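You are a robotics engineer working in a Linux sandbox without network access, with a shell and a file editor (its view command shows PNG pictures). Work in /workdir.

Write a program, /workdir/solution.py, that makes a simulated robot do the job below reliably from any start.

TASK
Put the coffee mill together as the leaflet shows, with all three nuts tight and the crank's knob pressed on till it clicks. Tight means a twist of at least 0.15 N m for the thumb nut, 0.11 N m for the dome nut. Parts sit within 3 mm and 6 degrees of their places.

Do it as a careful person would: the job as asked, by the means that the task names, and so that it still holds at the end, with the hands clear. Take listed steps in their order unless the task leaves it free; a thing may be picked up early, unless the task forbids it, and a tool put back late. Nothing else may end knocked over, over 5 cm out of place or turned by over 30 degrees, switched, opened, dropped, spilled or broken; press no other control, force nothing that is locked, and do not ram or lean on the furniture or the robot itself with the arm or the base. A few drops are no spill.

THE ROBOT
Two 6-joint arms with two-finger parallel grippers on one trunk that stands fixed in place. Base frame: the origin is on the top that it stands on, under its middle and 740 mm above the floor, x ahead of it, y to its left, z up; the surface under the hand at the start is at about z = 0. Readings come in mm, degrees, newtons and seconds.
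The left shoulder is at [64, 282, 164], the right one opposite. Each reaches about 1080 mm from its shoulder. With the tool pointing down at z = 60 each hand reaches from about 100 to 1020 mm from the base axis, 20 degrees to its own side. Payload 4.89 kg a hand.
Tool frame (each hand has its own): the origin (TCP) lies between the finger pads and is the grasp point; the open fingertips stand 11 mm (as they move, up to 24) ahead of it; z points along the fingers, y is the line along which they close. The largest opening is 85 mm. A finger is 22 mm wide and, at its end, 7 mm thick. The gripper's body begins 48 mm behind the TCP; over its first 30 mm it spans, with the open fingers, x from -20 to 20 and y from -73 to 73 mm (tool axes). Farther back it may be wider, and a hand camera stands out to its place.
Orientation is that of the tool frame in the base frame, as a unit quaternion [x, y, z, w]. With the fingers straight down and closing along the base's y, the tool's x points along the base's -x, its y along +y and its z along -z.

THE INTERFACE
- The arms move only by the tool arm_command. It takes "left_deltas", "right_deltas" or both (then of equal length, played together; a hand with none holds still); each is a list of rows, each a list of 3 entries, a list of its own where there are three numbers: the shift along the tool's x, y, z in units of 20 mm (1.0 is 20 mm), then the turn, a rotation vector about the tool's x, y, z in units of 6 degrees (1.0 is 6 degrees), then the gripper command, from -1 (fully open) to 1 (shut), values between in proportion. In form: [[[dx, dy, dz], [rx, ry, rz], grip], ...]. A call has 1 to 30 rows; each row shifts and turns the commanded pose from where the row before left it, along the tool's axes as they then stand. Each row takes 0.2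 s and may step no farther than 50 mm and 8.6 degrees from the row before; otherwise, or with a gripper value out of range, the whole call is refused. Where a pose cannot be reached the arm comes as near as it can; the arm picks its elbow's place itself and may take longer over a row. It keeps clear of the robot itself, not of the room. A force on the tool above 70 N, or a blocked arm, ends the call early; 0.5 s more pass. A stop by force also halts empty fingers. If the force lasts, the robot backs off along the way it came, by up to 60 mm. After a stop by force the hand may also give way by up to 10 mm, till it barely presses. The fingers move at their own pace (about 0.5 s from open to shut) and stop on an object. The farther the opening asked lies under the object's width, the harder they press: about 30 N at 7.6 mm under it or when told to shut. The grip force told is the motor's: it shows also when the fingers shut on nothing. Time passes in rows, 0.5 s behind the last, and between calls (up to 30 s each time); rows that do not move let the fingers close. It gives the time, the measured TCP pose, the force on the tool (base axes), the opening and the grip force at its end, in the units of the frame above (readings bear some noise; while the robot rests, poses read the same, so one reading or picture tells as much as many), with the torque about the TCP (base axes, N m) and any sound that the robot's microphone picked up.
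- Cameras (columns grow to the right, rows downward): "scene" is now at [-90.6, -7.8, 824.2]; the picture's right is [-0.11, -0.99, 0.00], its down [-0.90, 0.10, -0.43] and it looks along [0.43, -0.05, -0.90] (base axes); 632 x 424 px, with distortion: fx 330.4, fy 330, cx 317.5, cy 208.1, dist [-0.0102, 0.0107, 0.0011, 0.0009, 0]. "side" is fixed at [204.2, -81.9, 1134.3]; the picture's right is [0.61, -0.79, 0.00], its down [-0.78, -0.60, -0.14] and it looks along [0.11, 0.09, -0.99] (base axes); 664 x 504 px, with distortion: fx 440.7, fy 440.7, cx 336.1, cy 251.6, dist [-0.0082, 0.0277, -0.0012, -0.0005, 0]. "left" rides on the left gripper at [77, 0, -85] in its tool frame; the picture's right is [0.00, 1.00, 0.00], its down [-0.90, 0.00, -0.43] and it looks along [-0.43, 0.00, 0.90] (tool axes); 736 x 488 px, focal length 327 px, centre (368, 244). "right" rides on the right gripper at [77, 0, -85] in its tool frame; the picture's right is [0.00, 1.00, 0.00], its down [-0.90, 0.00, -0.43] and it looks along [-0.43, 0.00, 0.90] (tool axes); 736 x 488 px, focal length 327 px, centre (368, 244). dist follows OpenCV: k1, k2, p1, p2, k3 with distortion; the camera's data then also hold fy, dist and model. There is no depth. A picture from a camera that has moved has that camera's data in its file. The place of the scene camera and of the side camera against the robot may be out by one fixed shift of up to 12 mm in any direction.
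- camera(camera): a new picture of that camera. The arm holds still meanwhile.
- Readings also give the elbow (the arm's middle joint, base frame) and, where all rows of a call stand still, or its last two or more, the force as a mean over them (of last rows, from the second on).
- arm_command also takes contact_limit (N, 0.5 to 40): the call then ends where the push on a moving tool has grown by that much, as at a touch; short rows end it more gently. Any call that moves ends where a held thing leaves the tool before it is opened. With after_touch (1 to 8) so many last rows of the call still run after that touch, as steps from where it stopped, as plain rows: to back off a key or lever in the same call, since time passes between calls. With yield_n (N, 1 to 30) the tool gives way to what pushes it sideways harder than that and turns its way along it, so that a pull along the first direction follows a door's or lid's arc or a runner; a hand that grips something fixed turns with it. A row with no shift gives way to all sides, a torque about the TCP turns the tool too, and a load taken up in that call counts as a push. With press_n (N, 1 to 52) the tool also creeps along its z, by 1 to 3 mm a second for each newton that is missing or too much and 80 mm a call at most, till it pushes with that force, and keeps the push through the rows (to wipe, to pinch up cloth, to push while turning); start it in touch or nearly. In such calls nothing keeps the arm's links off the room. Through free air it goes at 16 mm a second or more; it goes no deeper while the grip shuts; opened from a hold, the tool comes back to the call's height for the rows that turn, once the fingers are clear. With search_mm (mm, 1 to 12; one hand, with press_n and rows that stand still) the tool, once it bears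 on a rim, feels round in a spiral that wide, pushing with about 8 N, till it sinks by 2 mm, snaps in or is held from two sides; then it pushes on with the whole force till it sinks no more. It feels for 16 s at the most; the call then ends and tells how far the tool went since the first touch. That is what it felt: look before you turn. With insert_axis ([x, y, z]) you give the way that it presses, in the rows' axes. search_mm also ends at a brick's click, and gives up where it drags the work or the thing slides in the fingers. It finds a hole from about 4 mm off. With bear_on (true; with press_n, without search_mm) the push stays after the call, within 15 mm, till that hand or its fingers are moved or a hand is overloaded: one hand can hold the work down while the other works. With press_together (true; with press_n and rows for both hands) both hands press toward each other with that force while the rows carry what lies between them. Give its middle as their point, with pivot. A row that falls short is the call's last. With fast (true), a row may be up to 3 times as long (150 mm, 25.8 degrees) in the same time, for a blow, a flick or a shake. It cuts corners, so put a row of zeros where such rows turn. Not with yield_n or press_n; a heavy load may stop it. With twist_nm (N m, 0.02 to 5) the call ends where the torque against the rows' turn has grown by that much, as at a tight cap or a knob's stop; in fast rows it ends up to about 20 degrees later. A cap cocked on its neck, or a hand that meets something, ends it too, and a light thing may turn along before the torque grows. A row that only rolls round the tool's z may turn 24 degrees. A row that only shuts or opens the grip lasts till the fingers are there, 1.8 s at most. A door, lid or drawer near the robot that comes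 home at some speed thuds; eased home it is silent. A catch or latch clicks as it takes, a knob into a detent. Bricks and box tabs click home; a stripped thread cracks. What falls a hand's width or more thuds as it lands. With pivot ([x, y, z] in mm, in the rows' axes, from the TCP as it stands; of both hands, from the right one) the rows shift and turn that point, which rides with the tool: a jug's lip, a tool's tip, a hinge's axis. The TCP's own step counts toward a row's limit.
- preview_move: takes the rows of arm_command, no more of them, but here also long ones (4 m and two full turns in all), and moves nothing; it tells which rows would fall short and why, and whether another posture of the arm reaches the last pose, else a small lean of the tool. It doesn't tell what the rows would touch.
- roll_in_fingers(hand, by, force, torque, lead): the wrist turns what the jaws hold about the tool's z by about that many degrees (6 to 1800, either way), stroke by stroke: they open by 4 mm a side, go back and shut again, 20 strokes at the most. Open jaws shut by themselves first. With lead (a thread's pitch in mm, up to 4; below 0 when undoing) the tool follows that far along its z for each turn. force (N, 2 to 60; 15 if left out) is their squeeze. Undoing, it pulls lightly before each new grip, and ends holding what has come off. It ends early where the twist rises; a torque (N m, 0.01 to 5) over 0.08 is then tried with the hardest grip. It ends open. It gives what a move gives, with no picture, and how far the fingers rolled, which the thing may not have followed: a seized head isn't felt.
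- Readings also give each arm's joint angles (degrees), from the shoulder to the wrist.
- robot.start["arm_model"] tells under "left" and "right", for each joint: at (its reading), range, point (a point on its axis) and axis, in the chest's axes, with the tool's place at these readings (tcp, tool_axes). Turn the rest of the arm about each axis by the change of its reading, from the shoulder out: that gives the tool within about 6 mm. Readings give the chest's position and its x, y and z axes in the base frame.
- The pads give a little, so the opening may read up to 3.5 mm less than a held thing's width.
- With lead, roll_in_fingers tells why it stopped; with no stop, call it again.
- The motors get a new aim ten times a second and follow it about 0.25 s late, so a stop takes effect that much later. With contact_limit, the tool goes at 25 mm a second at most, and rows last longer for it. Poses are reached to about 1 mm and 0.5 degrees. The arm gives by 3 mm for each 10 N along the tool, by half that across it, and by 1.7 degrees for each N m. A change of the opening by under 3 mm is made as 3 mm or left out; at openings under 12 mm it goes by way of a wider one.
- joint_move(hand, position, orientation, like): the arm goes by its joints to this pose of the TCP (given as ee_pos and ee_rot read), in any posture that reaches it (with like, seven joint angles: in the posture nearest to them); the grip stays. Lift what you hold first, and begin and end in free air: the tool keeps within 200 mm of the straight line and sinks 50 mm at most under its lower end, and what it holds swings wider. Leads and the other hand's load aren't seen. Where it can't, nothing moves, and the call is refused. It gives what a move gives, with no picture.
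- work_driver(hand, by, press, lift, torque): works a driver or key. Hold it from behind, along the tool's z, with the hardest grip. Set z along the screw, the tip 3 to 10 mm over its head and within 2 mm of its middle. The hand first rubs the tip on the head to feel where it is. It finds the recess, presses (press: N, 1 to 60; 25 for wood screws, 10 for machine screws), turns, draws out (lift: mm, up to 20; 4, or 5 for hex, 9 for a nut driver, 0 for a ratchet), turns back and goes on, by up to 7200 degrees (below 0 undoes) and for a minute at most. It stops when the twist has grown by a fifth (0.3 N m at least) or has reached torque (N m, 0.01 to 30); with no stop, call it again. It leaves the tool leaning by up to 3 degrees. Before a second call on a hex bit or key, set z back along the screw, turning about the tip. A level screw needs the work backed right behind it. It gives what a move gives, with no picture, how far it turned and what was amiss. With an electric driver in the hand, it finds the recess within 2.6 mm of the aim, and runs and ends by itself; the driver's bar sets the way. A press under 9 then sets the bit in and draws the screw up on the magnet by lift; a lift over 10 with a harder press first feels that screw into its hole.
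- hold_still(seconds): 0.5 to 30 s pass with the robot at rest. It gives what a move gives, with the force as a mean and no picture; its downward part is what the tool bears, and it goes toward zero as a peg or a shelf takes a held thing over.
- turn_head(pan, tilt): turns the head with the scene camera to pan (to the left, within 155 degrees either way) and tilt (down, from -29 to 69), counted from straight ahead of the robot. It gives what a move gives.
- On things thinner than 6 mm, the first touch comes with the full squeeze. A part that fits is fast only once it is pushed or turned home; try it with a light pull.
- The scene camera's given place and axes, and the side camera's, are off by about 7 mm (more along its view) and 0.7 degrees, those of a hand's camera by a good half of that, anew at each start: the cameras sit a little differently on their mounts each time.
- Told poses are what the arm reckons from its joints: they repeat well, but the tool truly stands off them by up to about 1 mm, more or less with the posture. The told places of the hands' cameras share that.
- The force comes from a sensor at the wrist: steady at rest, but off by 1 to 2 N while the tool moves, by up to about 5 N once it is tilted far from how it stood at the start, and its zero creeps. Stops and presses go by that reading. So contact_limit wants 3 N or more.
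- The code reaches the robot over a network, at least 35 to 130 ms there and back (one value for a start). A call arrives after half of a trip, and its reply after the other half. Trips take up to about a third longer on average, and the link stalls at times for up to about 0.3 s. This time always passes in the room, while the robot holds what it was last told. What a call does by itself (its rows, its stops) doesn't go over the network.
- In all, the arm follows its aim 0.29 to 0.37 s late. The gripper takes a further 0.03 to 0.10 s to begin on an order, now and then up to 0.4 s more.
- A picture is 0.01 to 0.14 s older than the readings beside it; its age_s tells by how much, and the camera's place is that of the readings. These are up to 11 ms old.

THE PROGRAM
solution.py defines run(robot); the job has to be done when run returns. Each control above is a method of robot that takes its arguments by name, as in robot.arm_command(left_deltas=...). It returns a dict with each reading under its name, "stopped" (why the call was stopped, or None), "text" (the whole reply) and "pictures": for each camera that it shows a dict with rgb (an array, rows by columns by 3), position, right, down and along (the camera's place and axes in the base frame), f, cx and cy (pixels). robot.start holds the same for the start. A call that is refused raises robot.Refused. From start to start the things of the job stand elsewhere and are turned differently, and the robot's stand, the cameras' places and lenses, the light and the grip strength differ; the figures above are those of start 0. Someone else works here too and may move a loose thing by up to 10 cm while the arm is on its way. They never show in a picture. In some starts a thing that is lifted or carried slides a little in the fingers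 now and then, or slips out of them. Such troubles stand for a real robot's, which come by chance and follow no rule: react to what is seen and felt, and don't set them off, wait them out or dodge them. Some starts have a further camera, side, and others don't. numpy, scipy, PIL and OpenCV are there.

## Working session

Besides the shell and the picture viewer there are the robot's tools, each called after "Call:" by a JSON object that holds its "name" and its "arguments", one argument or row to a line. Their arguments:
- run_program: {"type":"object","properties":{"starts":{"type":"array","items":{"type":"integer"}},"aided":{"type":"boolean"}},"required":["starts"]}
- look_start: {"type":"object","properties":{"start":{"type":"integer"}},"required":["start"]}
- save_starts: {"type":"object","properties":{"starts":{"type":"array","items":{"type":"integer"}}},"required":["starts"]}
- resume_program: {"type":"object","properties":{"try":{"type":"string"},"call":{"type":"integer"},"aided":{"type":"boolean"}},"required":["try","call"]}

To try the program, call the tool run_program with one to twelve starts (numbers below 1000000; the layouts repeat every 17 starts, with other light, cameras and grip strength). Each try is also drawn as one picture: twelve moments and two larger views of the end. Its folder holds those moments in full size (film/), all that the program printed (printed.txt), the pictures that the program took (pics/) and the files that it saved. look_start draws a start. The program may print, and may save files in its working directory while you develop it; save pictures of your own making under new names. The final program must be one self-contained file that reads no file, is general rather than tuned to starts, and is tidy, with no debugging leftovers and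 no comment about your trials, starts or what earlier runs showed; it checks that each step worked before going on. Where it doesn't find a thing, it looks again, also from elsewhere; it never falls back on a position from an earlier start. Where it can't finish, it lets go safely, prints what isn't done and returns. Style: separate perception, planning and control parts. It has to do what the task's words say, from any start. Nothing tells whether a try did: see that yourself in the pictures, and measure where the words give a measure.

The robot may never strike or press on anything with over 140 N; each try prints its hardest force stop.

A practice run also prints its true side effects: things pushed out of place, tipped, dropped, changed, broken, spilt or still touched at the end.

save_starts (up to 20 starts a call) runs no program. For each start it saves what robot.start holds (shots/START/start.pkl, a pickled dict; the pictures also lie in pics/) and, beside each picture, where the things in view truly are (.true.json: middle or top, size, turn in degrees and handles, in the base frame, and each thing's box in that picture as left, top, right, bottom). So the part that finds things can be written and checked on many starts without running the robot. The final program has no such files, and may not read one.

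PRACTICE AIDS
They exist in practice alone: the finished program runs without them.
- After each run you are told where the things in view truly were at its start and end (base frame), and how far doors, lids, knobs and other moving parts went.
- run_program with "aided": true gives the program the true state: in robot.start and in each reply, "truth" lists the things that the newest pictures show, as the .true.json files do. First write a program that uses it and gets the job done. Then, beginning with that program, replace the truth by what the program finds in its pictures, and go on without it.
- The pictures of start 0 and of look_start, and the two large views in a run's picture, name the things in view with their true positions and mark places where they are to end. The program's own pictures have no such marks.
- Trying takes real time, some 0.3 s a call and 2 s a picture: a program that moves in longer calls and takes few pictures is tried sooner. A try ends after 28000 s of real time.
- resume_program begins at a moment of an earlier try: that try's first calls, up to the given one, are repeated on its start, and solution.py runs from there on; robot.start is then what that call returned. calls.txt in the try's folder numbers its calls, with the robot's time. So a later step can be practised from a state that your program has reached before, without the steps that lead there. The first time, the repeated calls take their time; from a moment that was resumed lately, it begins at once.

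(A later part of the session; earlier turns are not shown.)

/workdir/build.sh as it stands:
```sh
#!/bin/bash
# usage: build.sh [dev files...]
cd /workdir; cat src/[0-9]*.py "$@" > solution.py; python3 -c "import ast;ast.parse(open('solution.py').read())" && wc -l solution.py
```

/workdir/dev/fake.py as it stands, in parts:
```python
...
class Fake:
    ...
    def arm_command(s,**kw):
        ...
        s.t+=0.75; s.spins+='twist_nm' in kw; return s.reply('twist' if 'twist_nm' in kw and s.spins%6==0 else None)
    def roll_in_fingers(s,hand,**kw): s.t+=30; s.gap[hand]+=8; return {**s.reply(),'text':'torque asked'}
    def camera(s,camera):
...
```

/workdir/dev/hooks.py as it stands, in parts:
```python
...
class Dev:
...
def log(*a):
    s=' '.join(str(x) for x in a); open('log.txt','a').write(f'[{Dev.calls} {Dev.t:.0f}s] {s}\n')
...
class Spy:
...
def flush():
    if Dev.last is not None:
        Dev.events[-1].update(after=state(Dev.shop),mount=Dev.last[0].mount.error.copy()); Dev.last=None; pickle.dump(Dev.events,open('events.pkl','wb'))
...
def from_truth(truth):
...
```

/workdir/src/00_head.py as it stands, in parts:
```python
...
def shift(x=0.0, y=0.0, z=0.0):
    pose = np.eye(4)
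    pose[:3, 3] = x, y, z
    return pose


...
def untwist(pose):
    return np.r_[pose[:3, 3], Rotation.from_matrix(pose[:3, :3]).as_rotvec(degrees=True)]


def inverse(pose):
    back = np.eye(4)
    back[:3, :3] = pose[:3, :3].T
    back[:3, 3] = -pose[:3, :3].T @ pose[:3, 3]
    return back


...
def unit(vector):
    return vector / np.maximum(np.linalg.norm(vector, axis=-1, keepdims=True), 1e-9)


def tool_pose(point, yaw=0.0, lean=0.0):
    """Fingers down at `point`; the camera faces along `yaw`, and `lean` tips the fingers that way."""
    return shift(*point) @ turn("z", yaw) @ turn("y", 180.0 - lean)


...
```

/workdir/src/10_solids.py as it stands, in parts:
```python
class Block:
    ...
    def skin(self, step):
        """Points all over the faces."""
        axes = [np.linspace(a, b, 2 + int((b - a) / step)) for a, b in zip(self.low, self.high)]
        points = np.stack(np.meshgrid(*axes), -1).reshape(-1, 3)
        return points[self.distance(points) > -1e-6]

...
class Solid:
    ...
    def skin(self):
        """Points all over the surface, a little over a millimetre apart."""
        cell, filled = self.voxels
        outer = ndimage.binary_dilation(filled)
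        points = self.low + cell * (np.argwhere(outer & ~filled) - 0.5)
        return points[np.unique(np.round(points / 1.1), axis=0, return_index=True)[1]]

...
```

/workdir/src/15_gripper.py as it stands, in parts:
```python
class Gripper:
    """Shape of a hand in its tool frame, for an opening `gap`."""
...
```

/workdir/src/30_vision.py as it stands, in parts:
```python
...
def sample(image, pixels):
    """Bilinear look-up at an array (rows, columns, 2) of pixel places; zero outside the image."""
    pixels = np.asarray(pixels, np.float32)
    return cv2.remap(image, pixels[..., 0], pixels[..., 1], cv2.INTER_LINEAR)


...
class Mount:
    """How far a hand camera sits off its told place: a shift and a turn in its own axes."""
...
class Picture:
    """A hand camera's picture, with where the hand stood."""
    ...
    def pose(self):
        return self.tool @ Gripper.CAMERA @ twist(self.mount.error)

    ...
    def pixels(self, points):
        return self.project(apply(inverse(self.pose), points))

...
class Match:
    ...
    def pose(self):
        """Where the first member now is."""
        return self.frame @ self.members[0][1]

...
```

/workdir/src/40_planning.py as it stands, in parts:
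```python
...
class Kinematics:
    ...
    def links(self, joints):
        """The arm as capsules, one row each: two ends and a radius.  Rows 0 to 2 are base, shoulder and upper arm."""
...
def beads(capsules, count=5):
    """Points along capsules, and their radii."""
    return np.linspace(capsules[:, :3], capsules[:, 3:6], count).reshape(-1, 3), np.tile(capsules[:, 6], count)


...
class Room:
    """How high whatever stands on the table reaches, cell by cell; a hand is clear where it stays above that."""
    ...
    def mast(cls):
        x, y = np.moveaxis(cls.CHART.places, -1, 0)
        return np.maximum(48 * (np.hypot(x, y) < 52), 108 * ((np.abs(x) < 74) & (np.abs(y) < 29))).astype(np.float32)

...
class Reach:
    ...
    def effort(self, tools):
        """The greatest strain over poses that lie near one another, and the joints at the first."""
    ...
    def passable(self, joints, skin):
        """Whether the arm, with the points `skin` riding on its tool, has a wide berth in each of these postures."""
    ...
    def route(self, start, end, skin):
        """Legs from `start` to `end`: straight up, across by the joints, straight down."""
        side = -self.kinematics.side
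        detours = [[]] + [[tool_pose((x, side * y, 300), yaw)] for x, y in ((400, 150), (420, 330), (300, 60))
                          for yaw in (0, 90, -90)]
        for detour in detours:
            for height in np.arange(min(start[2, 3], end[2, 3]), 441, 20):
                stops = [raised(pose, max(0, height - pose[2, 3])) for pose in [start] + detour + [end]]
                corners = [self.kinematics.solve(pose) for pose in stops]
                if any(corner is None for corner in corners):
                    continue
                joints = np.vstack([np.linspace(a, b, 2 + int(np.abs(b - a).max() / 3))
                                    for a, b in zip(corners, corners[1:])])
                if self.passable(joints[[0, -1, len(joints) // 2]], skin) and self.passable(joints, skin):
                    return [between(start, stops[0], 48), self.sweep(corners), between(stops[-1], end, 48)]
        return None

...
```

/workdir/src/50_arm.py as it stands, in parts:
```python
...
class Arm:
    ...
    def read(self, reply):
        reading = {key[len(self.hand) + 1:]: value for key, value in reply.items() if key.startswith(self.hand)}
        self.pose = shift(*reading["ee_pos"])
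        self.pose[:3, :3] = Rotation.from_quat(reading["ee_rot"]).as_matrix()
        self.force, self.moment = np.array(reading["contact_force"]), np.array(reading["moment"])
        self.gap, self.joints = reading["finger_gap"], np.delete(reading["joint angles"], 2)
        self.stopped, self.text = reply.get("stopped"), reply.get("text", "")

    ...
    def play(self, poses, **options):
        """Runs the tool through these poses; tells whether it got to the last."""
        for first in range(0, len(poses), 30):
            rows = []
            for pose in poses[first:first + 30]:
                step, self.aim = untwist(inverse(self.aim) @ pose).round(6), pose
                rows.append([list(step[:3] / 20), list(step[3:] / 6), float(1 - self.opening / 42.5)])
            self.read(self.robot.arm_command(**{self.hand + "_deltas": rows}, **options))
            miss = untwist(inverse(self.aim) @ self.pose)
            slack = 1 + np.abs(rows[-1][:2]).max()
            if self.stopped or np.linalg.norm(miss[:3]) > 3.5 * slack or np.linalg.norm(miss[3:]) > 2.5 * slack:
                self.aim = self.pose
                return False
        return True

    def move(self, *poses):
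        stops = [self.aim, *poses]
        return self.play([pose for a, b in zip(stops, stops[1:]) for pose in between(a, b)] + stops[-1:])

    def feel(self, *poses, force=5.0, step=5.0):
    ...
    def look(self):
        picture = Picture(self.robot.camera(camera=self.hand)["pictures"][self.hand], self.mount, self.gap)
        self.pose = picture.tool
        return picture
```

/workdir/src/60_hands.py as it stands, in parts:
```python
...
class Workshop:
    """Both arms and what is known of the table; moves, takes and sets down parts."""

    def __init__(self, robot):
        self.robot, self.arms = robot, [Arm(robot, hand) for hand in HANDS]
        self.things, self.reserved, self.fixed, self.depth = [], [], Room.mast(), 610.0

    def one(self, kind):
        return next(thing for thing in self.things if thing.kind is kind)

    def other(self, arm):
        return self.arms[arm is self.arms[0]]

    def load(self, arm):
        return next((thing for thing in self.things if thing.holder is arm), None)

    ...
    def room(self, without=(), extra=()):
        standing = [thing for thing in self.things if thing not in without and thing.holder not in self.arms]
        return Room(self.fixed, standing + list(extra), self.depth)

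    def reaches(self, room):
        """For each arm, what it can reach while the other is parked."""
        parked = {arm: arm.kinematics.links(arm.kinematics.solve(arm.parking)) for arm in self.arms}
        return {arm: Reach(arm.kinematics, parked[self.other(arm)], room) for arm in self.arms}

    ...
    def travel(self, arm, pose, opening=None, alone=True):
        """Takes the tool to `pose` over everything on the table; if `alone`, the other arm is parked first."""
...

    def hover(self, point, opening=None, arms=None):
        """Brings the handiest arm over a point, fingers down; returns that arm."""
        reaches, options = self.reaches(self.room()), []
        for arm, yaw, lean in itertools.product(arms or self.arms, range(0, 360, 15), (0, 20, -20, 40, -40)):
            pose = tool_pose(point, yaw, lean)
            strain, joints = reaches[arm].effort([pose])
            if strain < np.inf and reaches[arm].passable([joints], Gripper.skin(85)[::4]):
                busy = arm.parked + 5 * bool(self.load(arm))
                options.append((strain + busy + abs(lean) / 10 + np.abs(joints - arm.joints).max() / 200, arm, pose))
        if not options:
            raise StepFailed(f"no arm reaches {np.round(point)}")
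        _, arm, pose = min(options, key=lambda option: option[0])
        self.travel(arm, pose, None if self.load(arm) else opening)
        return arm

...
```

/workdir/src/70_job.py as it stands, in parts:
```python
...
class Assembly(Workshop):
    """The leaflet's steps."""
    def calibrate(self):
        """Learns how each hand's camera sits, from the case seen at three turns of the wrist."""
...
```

View /workdir/v/a.png

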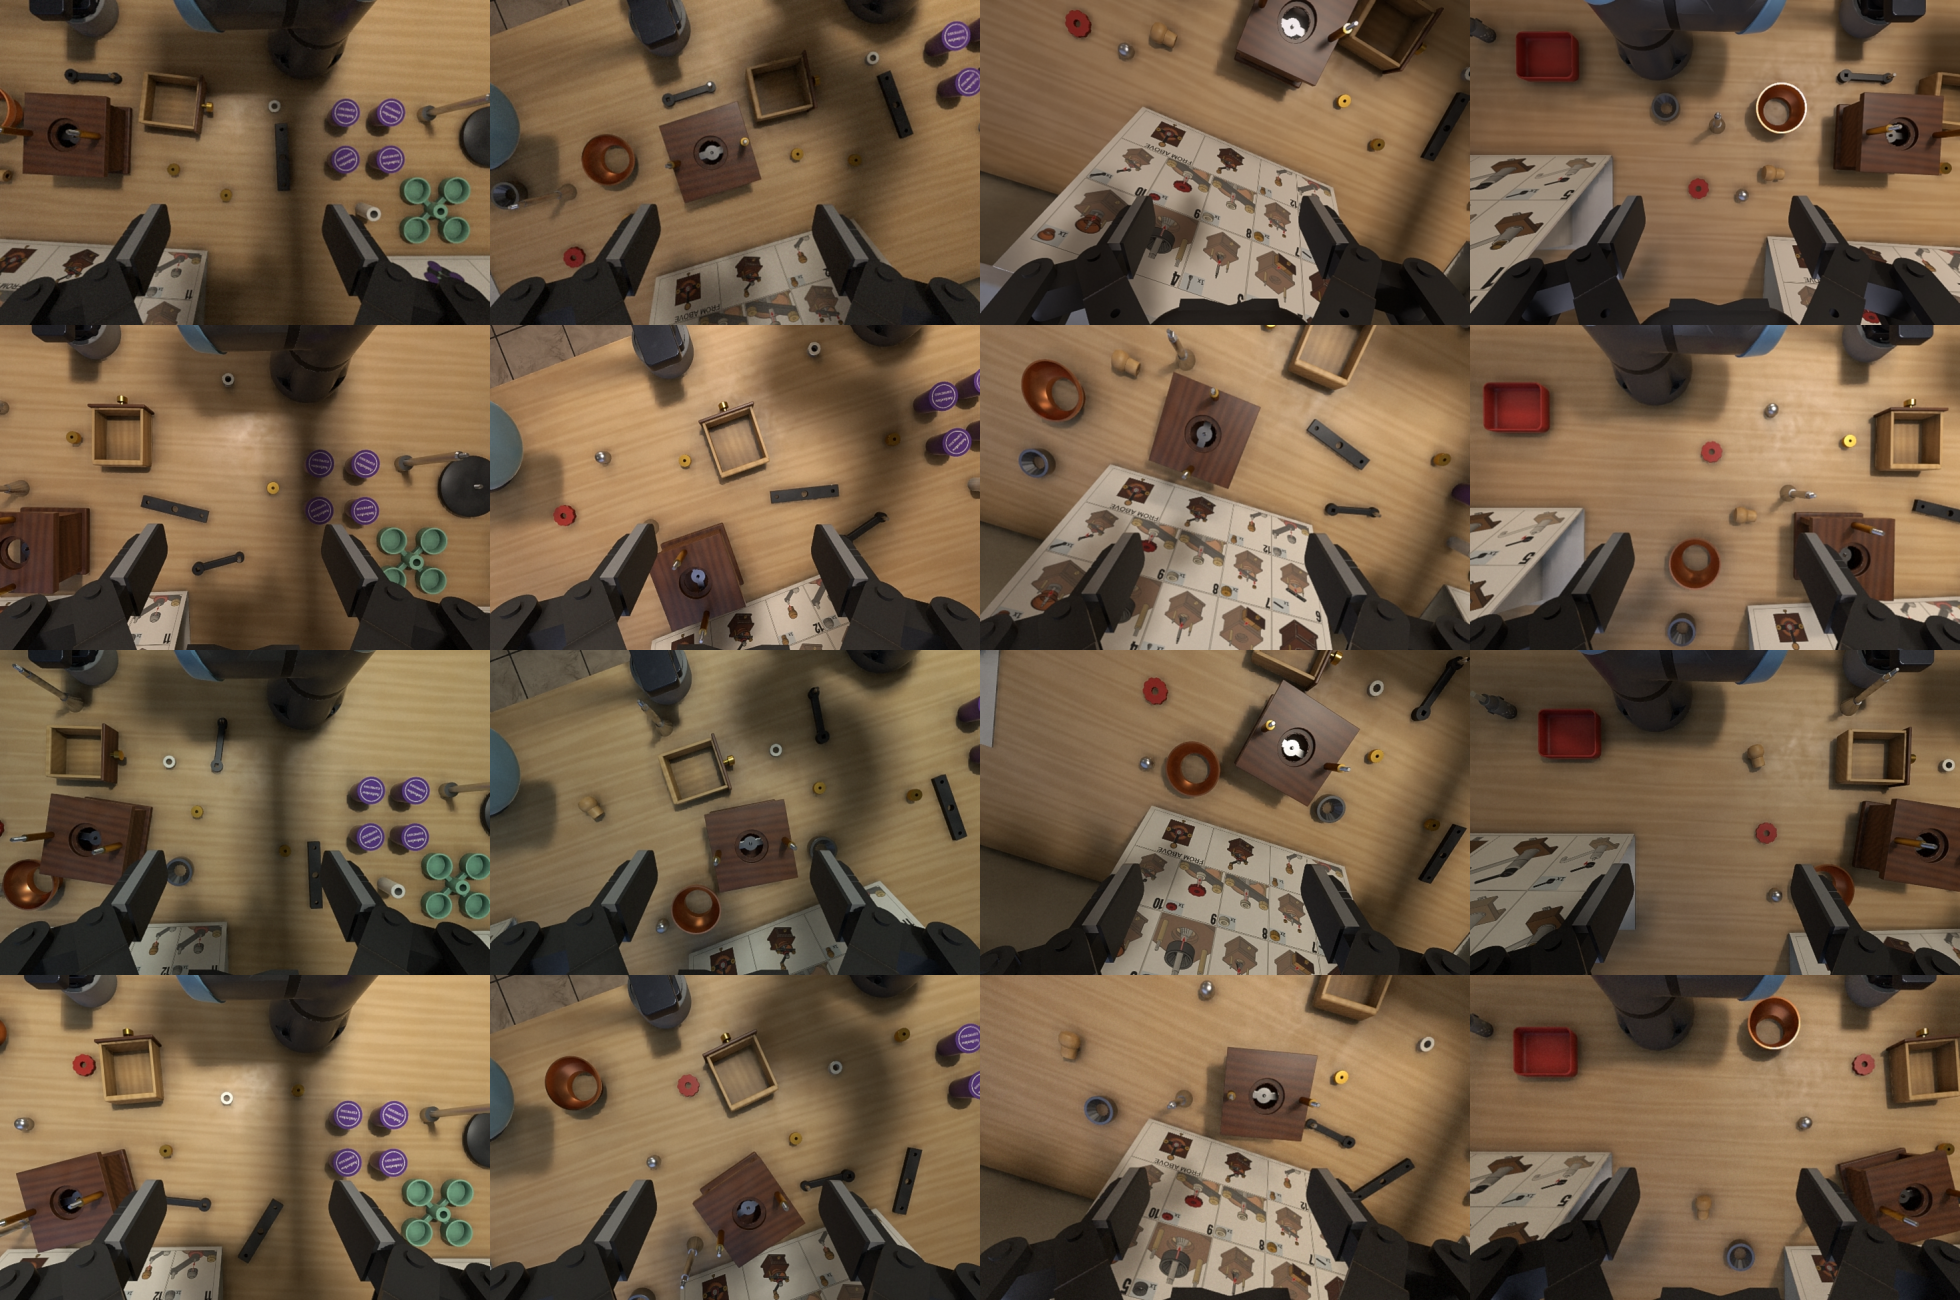

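View /workdir/v/b.png

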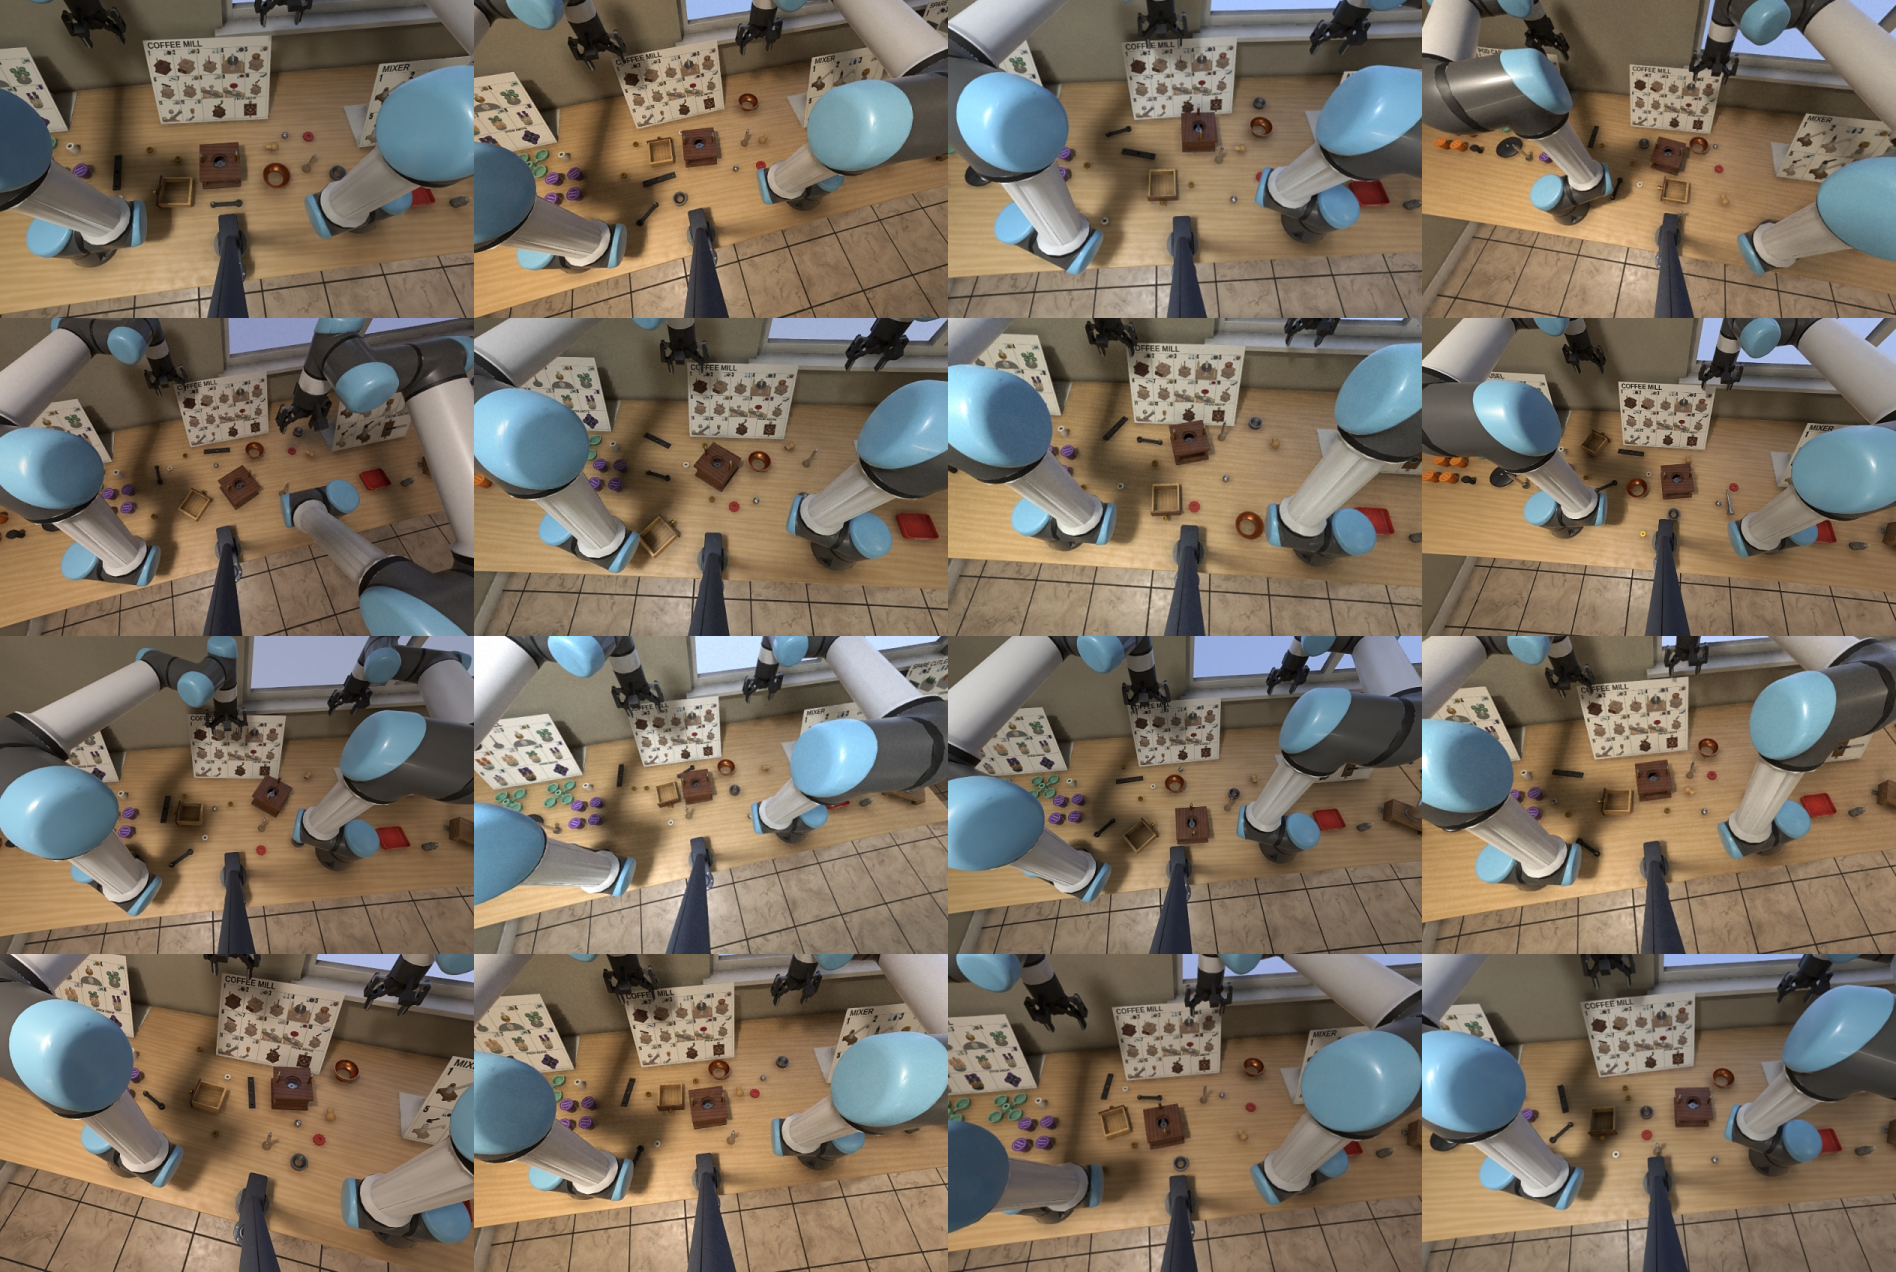

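```bash
cd /workdir && cat > /tmp/cover.py <<'EOF'
import sys; sys.argv=['x']; __name__='m'
exec(open('/workdir/dev/fake.py').read())
os.chdir('/tmp')
shop=Dev.shop=Assembly(Fake(0)); shop.fixed=np.full(Room.CHART.shape,280,np.float32)
arm=shop.arms[1]; R=shop.reaches(shop.room())[arm]
xs,ys=np.arange(70,601,20),np.arange(-600,601,20)
G=np.stack(np.meshgrid(xs,ys,[5.],indexing='ij'),-1).reshape(-1,3)
valid=(np.hypot(G[:,0]-60,abs(G[:,1])-420)>110)&(np.hypot(G[:,0],G[:,1])>85)&~((G[:,0]<200)&(abs(G[:,1])>500))
MAST=np.array([[0,0,0,0,0,20,52],[-45,0,80,45,0,80,40],[-5,0,108,-100,0,825,35.]])
C=[];V=[]
for x,y,yaw,lean in itertools.product(range(220,500,40),range(-520,81,60),range(-150,151,30),(-25,-12)):
    P=tool_pose((x,y,330),yaw,lean); s,q=R.effort([P])
    if s>0.3 or not R.passable([q],Gripper.skin(85)[::4]): continue
    cam=P@Gripper.CAMERA; p=Picture(dict(rgb=np.zeros((488,736,3)),f=327.2,cx=368,cy=244,position=cam[:3,3],right=cam[:3,0],down=cam[:3,1],along=cam[:3,2]),Mount(),85)
    ok=sample(p.clear,p.pixels(G)[None])[0]>0.5
    pts,rad=beads(np.vstack([arm.kinematics.links(q)[:6],R.other,MAST]),10)
    rays=unit(G-cam[:3,3]); d=pts-cam[:3,3]; al=rays@d.T
    ok&=~((al>0)&((d*d).sum(1)-al**2<(rad+8)**2)).any(1)
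    w=ok*np.clip((-rays[:,2]-0.6)/0.25,0,1); C.append((x,y,yaw,lean,q.round())); V.append(w.reshape(len(xs),len(ys)))
V=np.array(V); V=V+V[:,:,::-1]; valid=valid.reshape(len(xs),len(ys)); print(len(C))
def U(t): return ((1-np.exp(-t/1.3))*valid).sum(axis=(-1,-2))/valid.sum()
for n in (4,5,6):
    ch=[]
    for it in range(n*4):
        if len(ch)==n: ch.pop(0)
        ch.append(int(np.argmax(U(V+V[ch].sum(0))-[0.01*sum(np.exp(-((c[0]-C[k][0])**2+(c[1]-C[k][1])**2)/100**2) for k in ch) for c in C])))
    T=V[ch].sum(0); print(n,U(T),np.percentile(T[valid],[0,1,5,50]).round(1)); [print('  ',C[k]) for k in ch]
    print('\n'.join(''.join(str(min(9,int(v+.5))) if ok else '.' for v,ok in zip(r,o)) for r,o in zip(T[::-2],valid[::-2])))
EOF
python3 /tmp/cover.py
```

```text
1475
4 0.9358517964487292 [1.3 1.8 2.5 3.9]
   (460, -340, 30, -25, array([ -0.,   0.,  90.,  68., 102., -28.]))
   (420, -220, 30, -25, array([ 14.,   2.,  88.,  66.,  97., -14.]))
   (300, -340, 150, -25, array([  -1.,  -50.,  129.,  101.,  102., -153.]))
   (380, 80, 0, -25, array([38., 21., 65., 66., 75., 35.]))
1222332223322222344444444443333333444444444432222233222332221
2233333333332223334444444454445444544444444333222333333333322
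2333333344443333444544443334555554333444454443333444433333332
3333333444444434444555333334443444333335554444344444443333333
3333334444444455444554443334333334333444554445544444444333333
3333334444444455555555555554555554555555555555544444444333333
3333334444444455555554555565667665655554555555544444444333333
3333334444444455555555555555555555555555555555544444444333333
3333334444444455555555555555555555555555555555544444444333333
2333333444444445555555555455555555545555555555444444443333332
.....332444444455555555555555555555555555555554444444233.....
.....1.......44444555554444444444444445555544444.......1.....
..............344444333444444444444444333444443..............
...............3333333333333.....3333333333333...............
5 0.964404510837458 [1.7 2.4 3.  4.7]
   (420, -160, 30, -25, array([21.,  6., 83., 65., 94., -9.]))
   (460, -340, 30, -25, array([ -0.,   0.,  90.,  68., 102., -28.]))
   (300, -280, 150, -25, array([  18.,  -42.,  126.,  102.,  108., -135.]))
   (380, 80, 0, -25, array([38., 21., 65., 66., 75., 35.]))
   (380, -460, -150, -25, array([-54., -41., 122.,  84.,  65.,  97.]))
2222332334444433344555554444443444444555554433344444332332222
2223344444444443335555555565555555655555555333444444444433222
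3344444445554444555655554556666666554555565554444555444444433
3344444455555545555666444445666665444446665555455555544444433
3344444555555566555665554445556555444555665556655555554444433
3344444555555566666666666666776776666666666666655555554444433
3344444555555566666677776667786877666777766666655555554444433
3344444555555566666677777666666666667777766666655555554444433
3344444455555466666667776766666666676777666666645555544444433
3333444445544446666666666666556556666666666666444455444443333
.....334444444456666666666666656666666666666654444444433.....
.....2.......44444556666665555555556666665544444.......2.....
..............244444555444444444444444555444442..............
...............2334333344443.....3444433334332...............
6 0.9773188381215727 [2.3 2.7 3.4 5.6]
   (460, -160, 30, -25, array([ 19.,  11.,  78.,  64.,  95., -10.]))
   (460, -340, 30, -25, array([ -0.,   0.,  90.,  68., 102., -28.]))
   (300, -340, 150, -25, array([  -1.,  -50.,  129.,  101.,  102., -153.]))
   (380, 80, 0, -25, array([38., 21., 65., 66., 75., 35.]))
   (460, -520, -30, -25, array([-32.,   1.,  88.,  65.,  91.,  -2.]))
   (260, -160, 30, -12, array([ 29., -19., 106.,  75.,  90.,  -1.]))
2223443333334443345555555545655565455555555433444333333443222
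3334444444555554445555555676666666765555555444555554444444333
3344455555665555555656654556777776554566565555555665555544433
3444555555666655555677555556667666555557765555566665555554443
3444555556666677666776665556776776555666776667766666555554443
3445555566666677777777778998999998998777777777766666655555443
4445555566666677777776677788889888877766777777766666655555444
3445555566666677777777667766777776677667777777766666655555443
3444555566666677777888866666777776666688887777766666655554443
3344444556666677777777777677777777767777777777766666554444433
.....443555666676667777777777777777777777766676666555344.....
.....2.......44566666776666666666666667766666544.......2.....
..............344456555556666666666655555654443..............
...............3333334555555.....5555554333333...............
```

```bash
cd /workdir && python3 - <<'EOF'
import re
def sub(f,a,b):
    s=open(f).read(); assert s.count(a)==1,(f,a,s.count(a)); open(f,'w').write(s.replace(a,b))
# settle before judging a miss
sub('src/50_arm.py','''            self.read(self.robot.arm_command(**{self.hand + "_deltas": rows}, **options))
            miss = untwist(inverse(self.aim) @ self.pose)
            slack = 1 + np.abs(rows[-1][:2]).max()
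            if self.stopped or np.linalg.norm(miss[:3]) > 3.5 * slack or np.linalg.norm(miss[3:]) > 2.5 * slack:
                self.aim = self.pose
                return False
        return True
''','''            self.read(self.robot.arm_command(**{self.hand + "_deltas": rows}, **options))
            if not (self.stopped or options or self.on_aim(1 + np.abs(rows[-1][:2]).max())):
                self.read(self.robot.hold_still(seconds=0.7))
            if self.stopped or not self.on_aim(1 + np.abs(rows[-1][:2]).max()):
                self.aim = self.pose
                return False
        return True

    def on_aim(self, slack):
        miss = untwist(inverse(self.aim) @ self.pose)
        return np.linalg.norm(miss[:3]) < 3.5 * slack and np.linalg.norm(miss[3:]) < 2.5 * slack
''')
sub('src/40_planning.py','''        detours = [[]] + [[tool_pose((x, side * y, 300), yaw)] for x, y in ((400, 150), (420, 330), (300, 60))
                          for yaw in (0, 90, -90)]
''','''        places = [(x, side * y, 300) for x, y in ((400, 150), (380, 300), (300, 60), (340, 420))]
        inward = [[shift(*(place - pose[:3, 3])) @ pose for pose in (start, end)] for place in places]
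        detours = ([[]] + [[pose] for pair in inward for pose in pair] + inward
                   + [[tool_pose(place, yaw)] for place in places for yaw in (0, 90, -90)])
''')
sub('src/60_hands.py','''    def hover(self, point''','''    def survey(self):
        """Pictures of the whole table from above, by both hands."""
        pictures = []
        for arm in sorted(self.arms, key=lambda arm: arm.parked):
            for x, y, yaw in self.STATIONS:
                self.travel(arm, tool_pose((x, arm.kinematics.side * y, 330), arm.kinematics.side * yaw, -25), 85)
                pictures.append(arm.look())
        return pictures

    def hover(self, point''')
sub('src/60_hands.py','''takes and sets down parts."""

''','''takes and sets down parts."""
    STATIONS = [(380, -460, -150), (460, -340, 30), (420, -160, 30), (380, 80, 0), (300, -280, 150)]

''')
EOF
cat > dev/exp6.py <<'EOF'
def run(robot):
    shop=Dev.shop=Assembly(Spy(robot)); shop.fixed=np.full(Room.CHART.shape,280,np.float32)
    try:
        for arm in shop.arms: arm.move(shift(z=-40)@arm.parking)
        for arm in shop.arms: arm.move(arm.parking)
        shop.survey(); shop.things=from_truth(robot.start["truth"]); shop.fixed=Room.mast()
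        shop.fixed[int((470+150)/1.5):]=150
        shop.calibrate()
    except Exception as e: log(traceback.format_exc()); print(repr(e))
    flush()
EOF
python3 - <<'EOF'
import pickle
for s in range(17):
    d=pickle.load(open(f'/workdir/shots/{s}/start.pkl','rb')); print(s,d['left_ee_pos'],d['right_ee_pos'],d['left_ee_rot'],'side' in d['pictures'])
EOF
```

```text
0 [564.2, 299.8, 319.1] [523.8, -200.6, 373.1] [-0.003, 1.0, -0.001, 0.001] True
1 [535.4, 167.2, 352.2] [504.4, -323.6, 333.2] [0.0, 1.0, 0.0, 0.001] True
2 [560.1, 33.3, 331.1] [517.2, -478.1, 327.7] [0.0, 1.0, 0.001, 0.0] True
3 [568.9, 546.7, 342.3] [470.7, -67.3, 383.3] [0.002, 1.0, 0.0, 0.0] True
4 [593.3, 87.7, 303.9] [258.3, -289.1, 367.7] [0.0, 1.0, 0.0, 0.0] True
5 [551.1, 106.2, 325.3] [555.6, -457.1, 348.3] [0.0, 1.0, 0.0, 0.0] True
6 [578.2, 263.6, 295.9] [651.9, -338.1, 301.4] [-0.001, 1.0, 0.0, 0.001] True
7 [595.1, 343.7, 326.5] [538.2, -156.1, 322.6] [0.0, 1.0, 0.0, 0.0] True
8 [474.0, -16.4, 298.9] [544.9, -486.8, 301.6] [0.0, 1.0, 0.001, -0.002] True
9 [465.8, 92.0, 386.2] [524.6, -348.9, 325.9] [-0.001, 1.0, 0.0, 0.0] True
10 [472.3, 50.1, 387.3] [608.3, -478.5, 328.4] [0.0, 1.0, 0.0, 0.001] True
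11 [587.0, 191.5, 283.6] [615.5, -195.0, 302.5] [0.0, 1.0, 0.0, 0.0] True
12 [528.1, 189.3, 379.9] [571.2, -248.8, 314.7] [-0.001, 1.0, 0.0, -0.001] True
13 [538.2, 156.2, 332.6] [509.7, -343.9, 297.7] [0.0, 1.0, 0.0, 0.0] True
14 [483.6, 284.2, 357.7] [542.2, -145.6, 326.1] [0.0, 1.0, 0.0, -0.001] True
15 [554.1, 86.9, 370.6] [526.5, -515.0, 291.4] [-0.001, 1.0, 0.0, 0.001] True
16 [560.9, 25.8, 317.4] [497.4, -454.0, 353.9] [-0.001, 1.0, 0.0, 0.0] True
```

```bash
cd /workdir && sed -i '/shift(z=-40)/d' dev/exp6.py && ./build.sh dev/hooks.py dev/exp6.py && sed -i 's/    def roll_in_fingers(s,hand/    def hold_still(s,**kw): return s.reply()\n    def roll_in_fingers(s,hand/' dev/fake.py && python3 dev/fake.py 0 6 && grep -c camera /tmp/fk/log.txt && tail -3 /tmp/fk/log.txt
```

```text
1883 solution.py
0    cpu 7
6    cpu 3
32
[35 100s] camera right
[36 105s] arm_ r 15  pos (405.0 19.0 210.0) F (0.0 0.0 -314.1) M (0.00 0.00 0.00) gap 85.0 | heard: click
[37 105s] camera right
```

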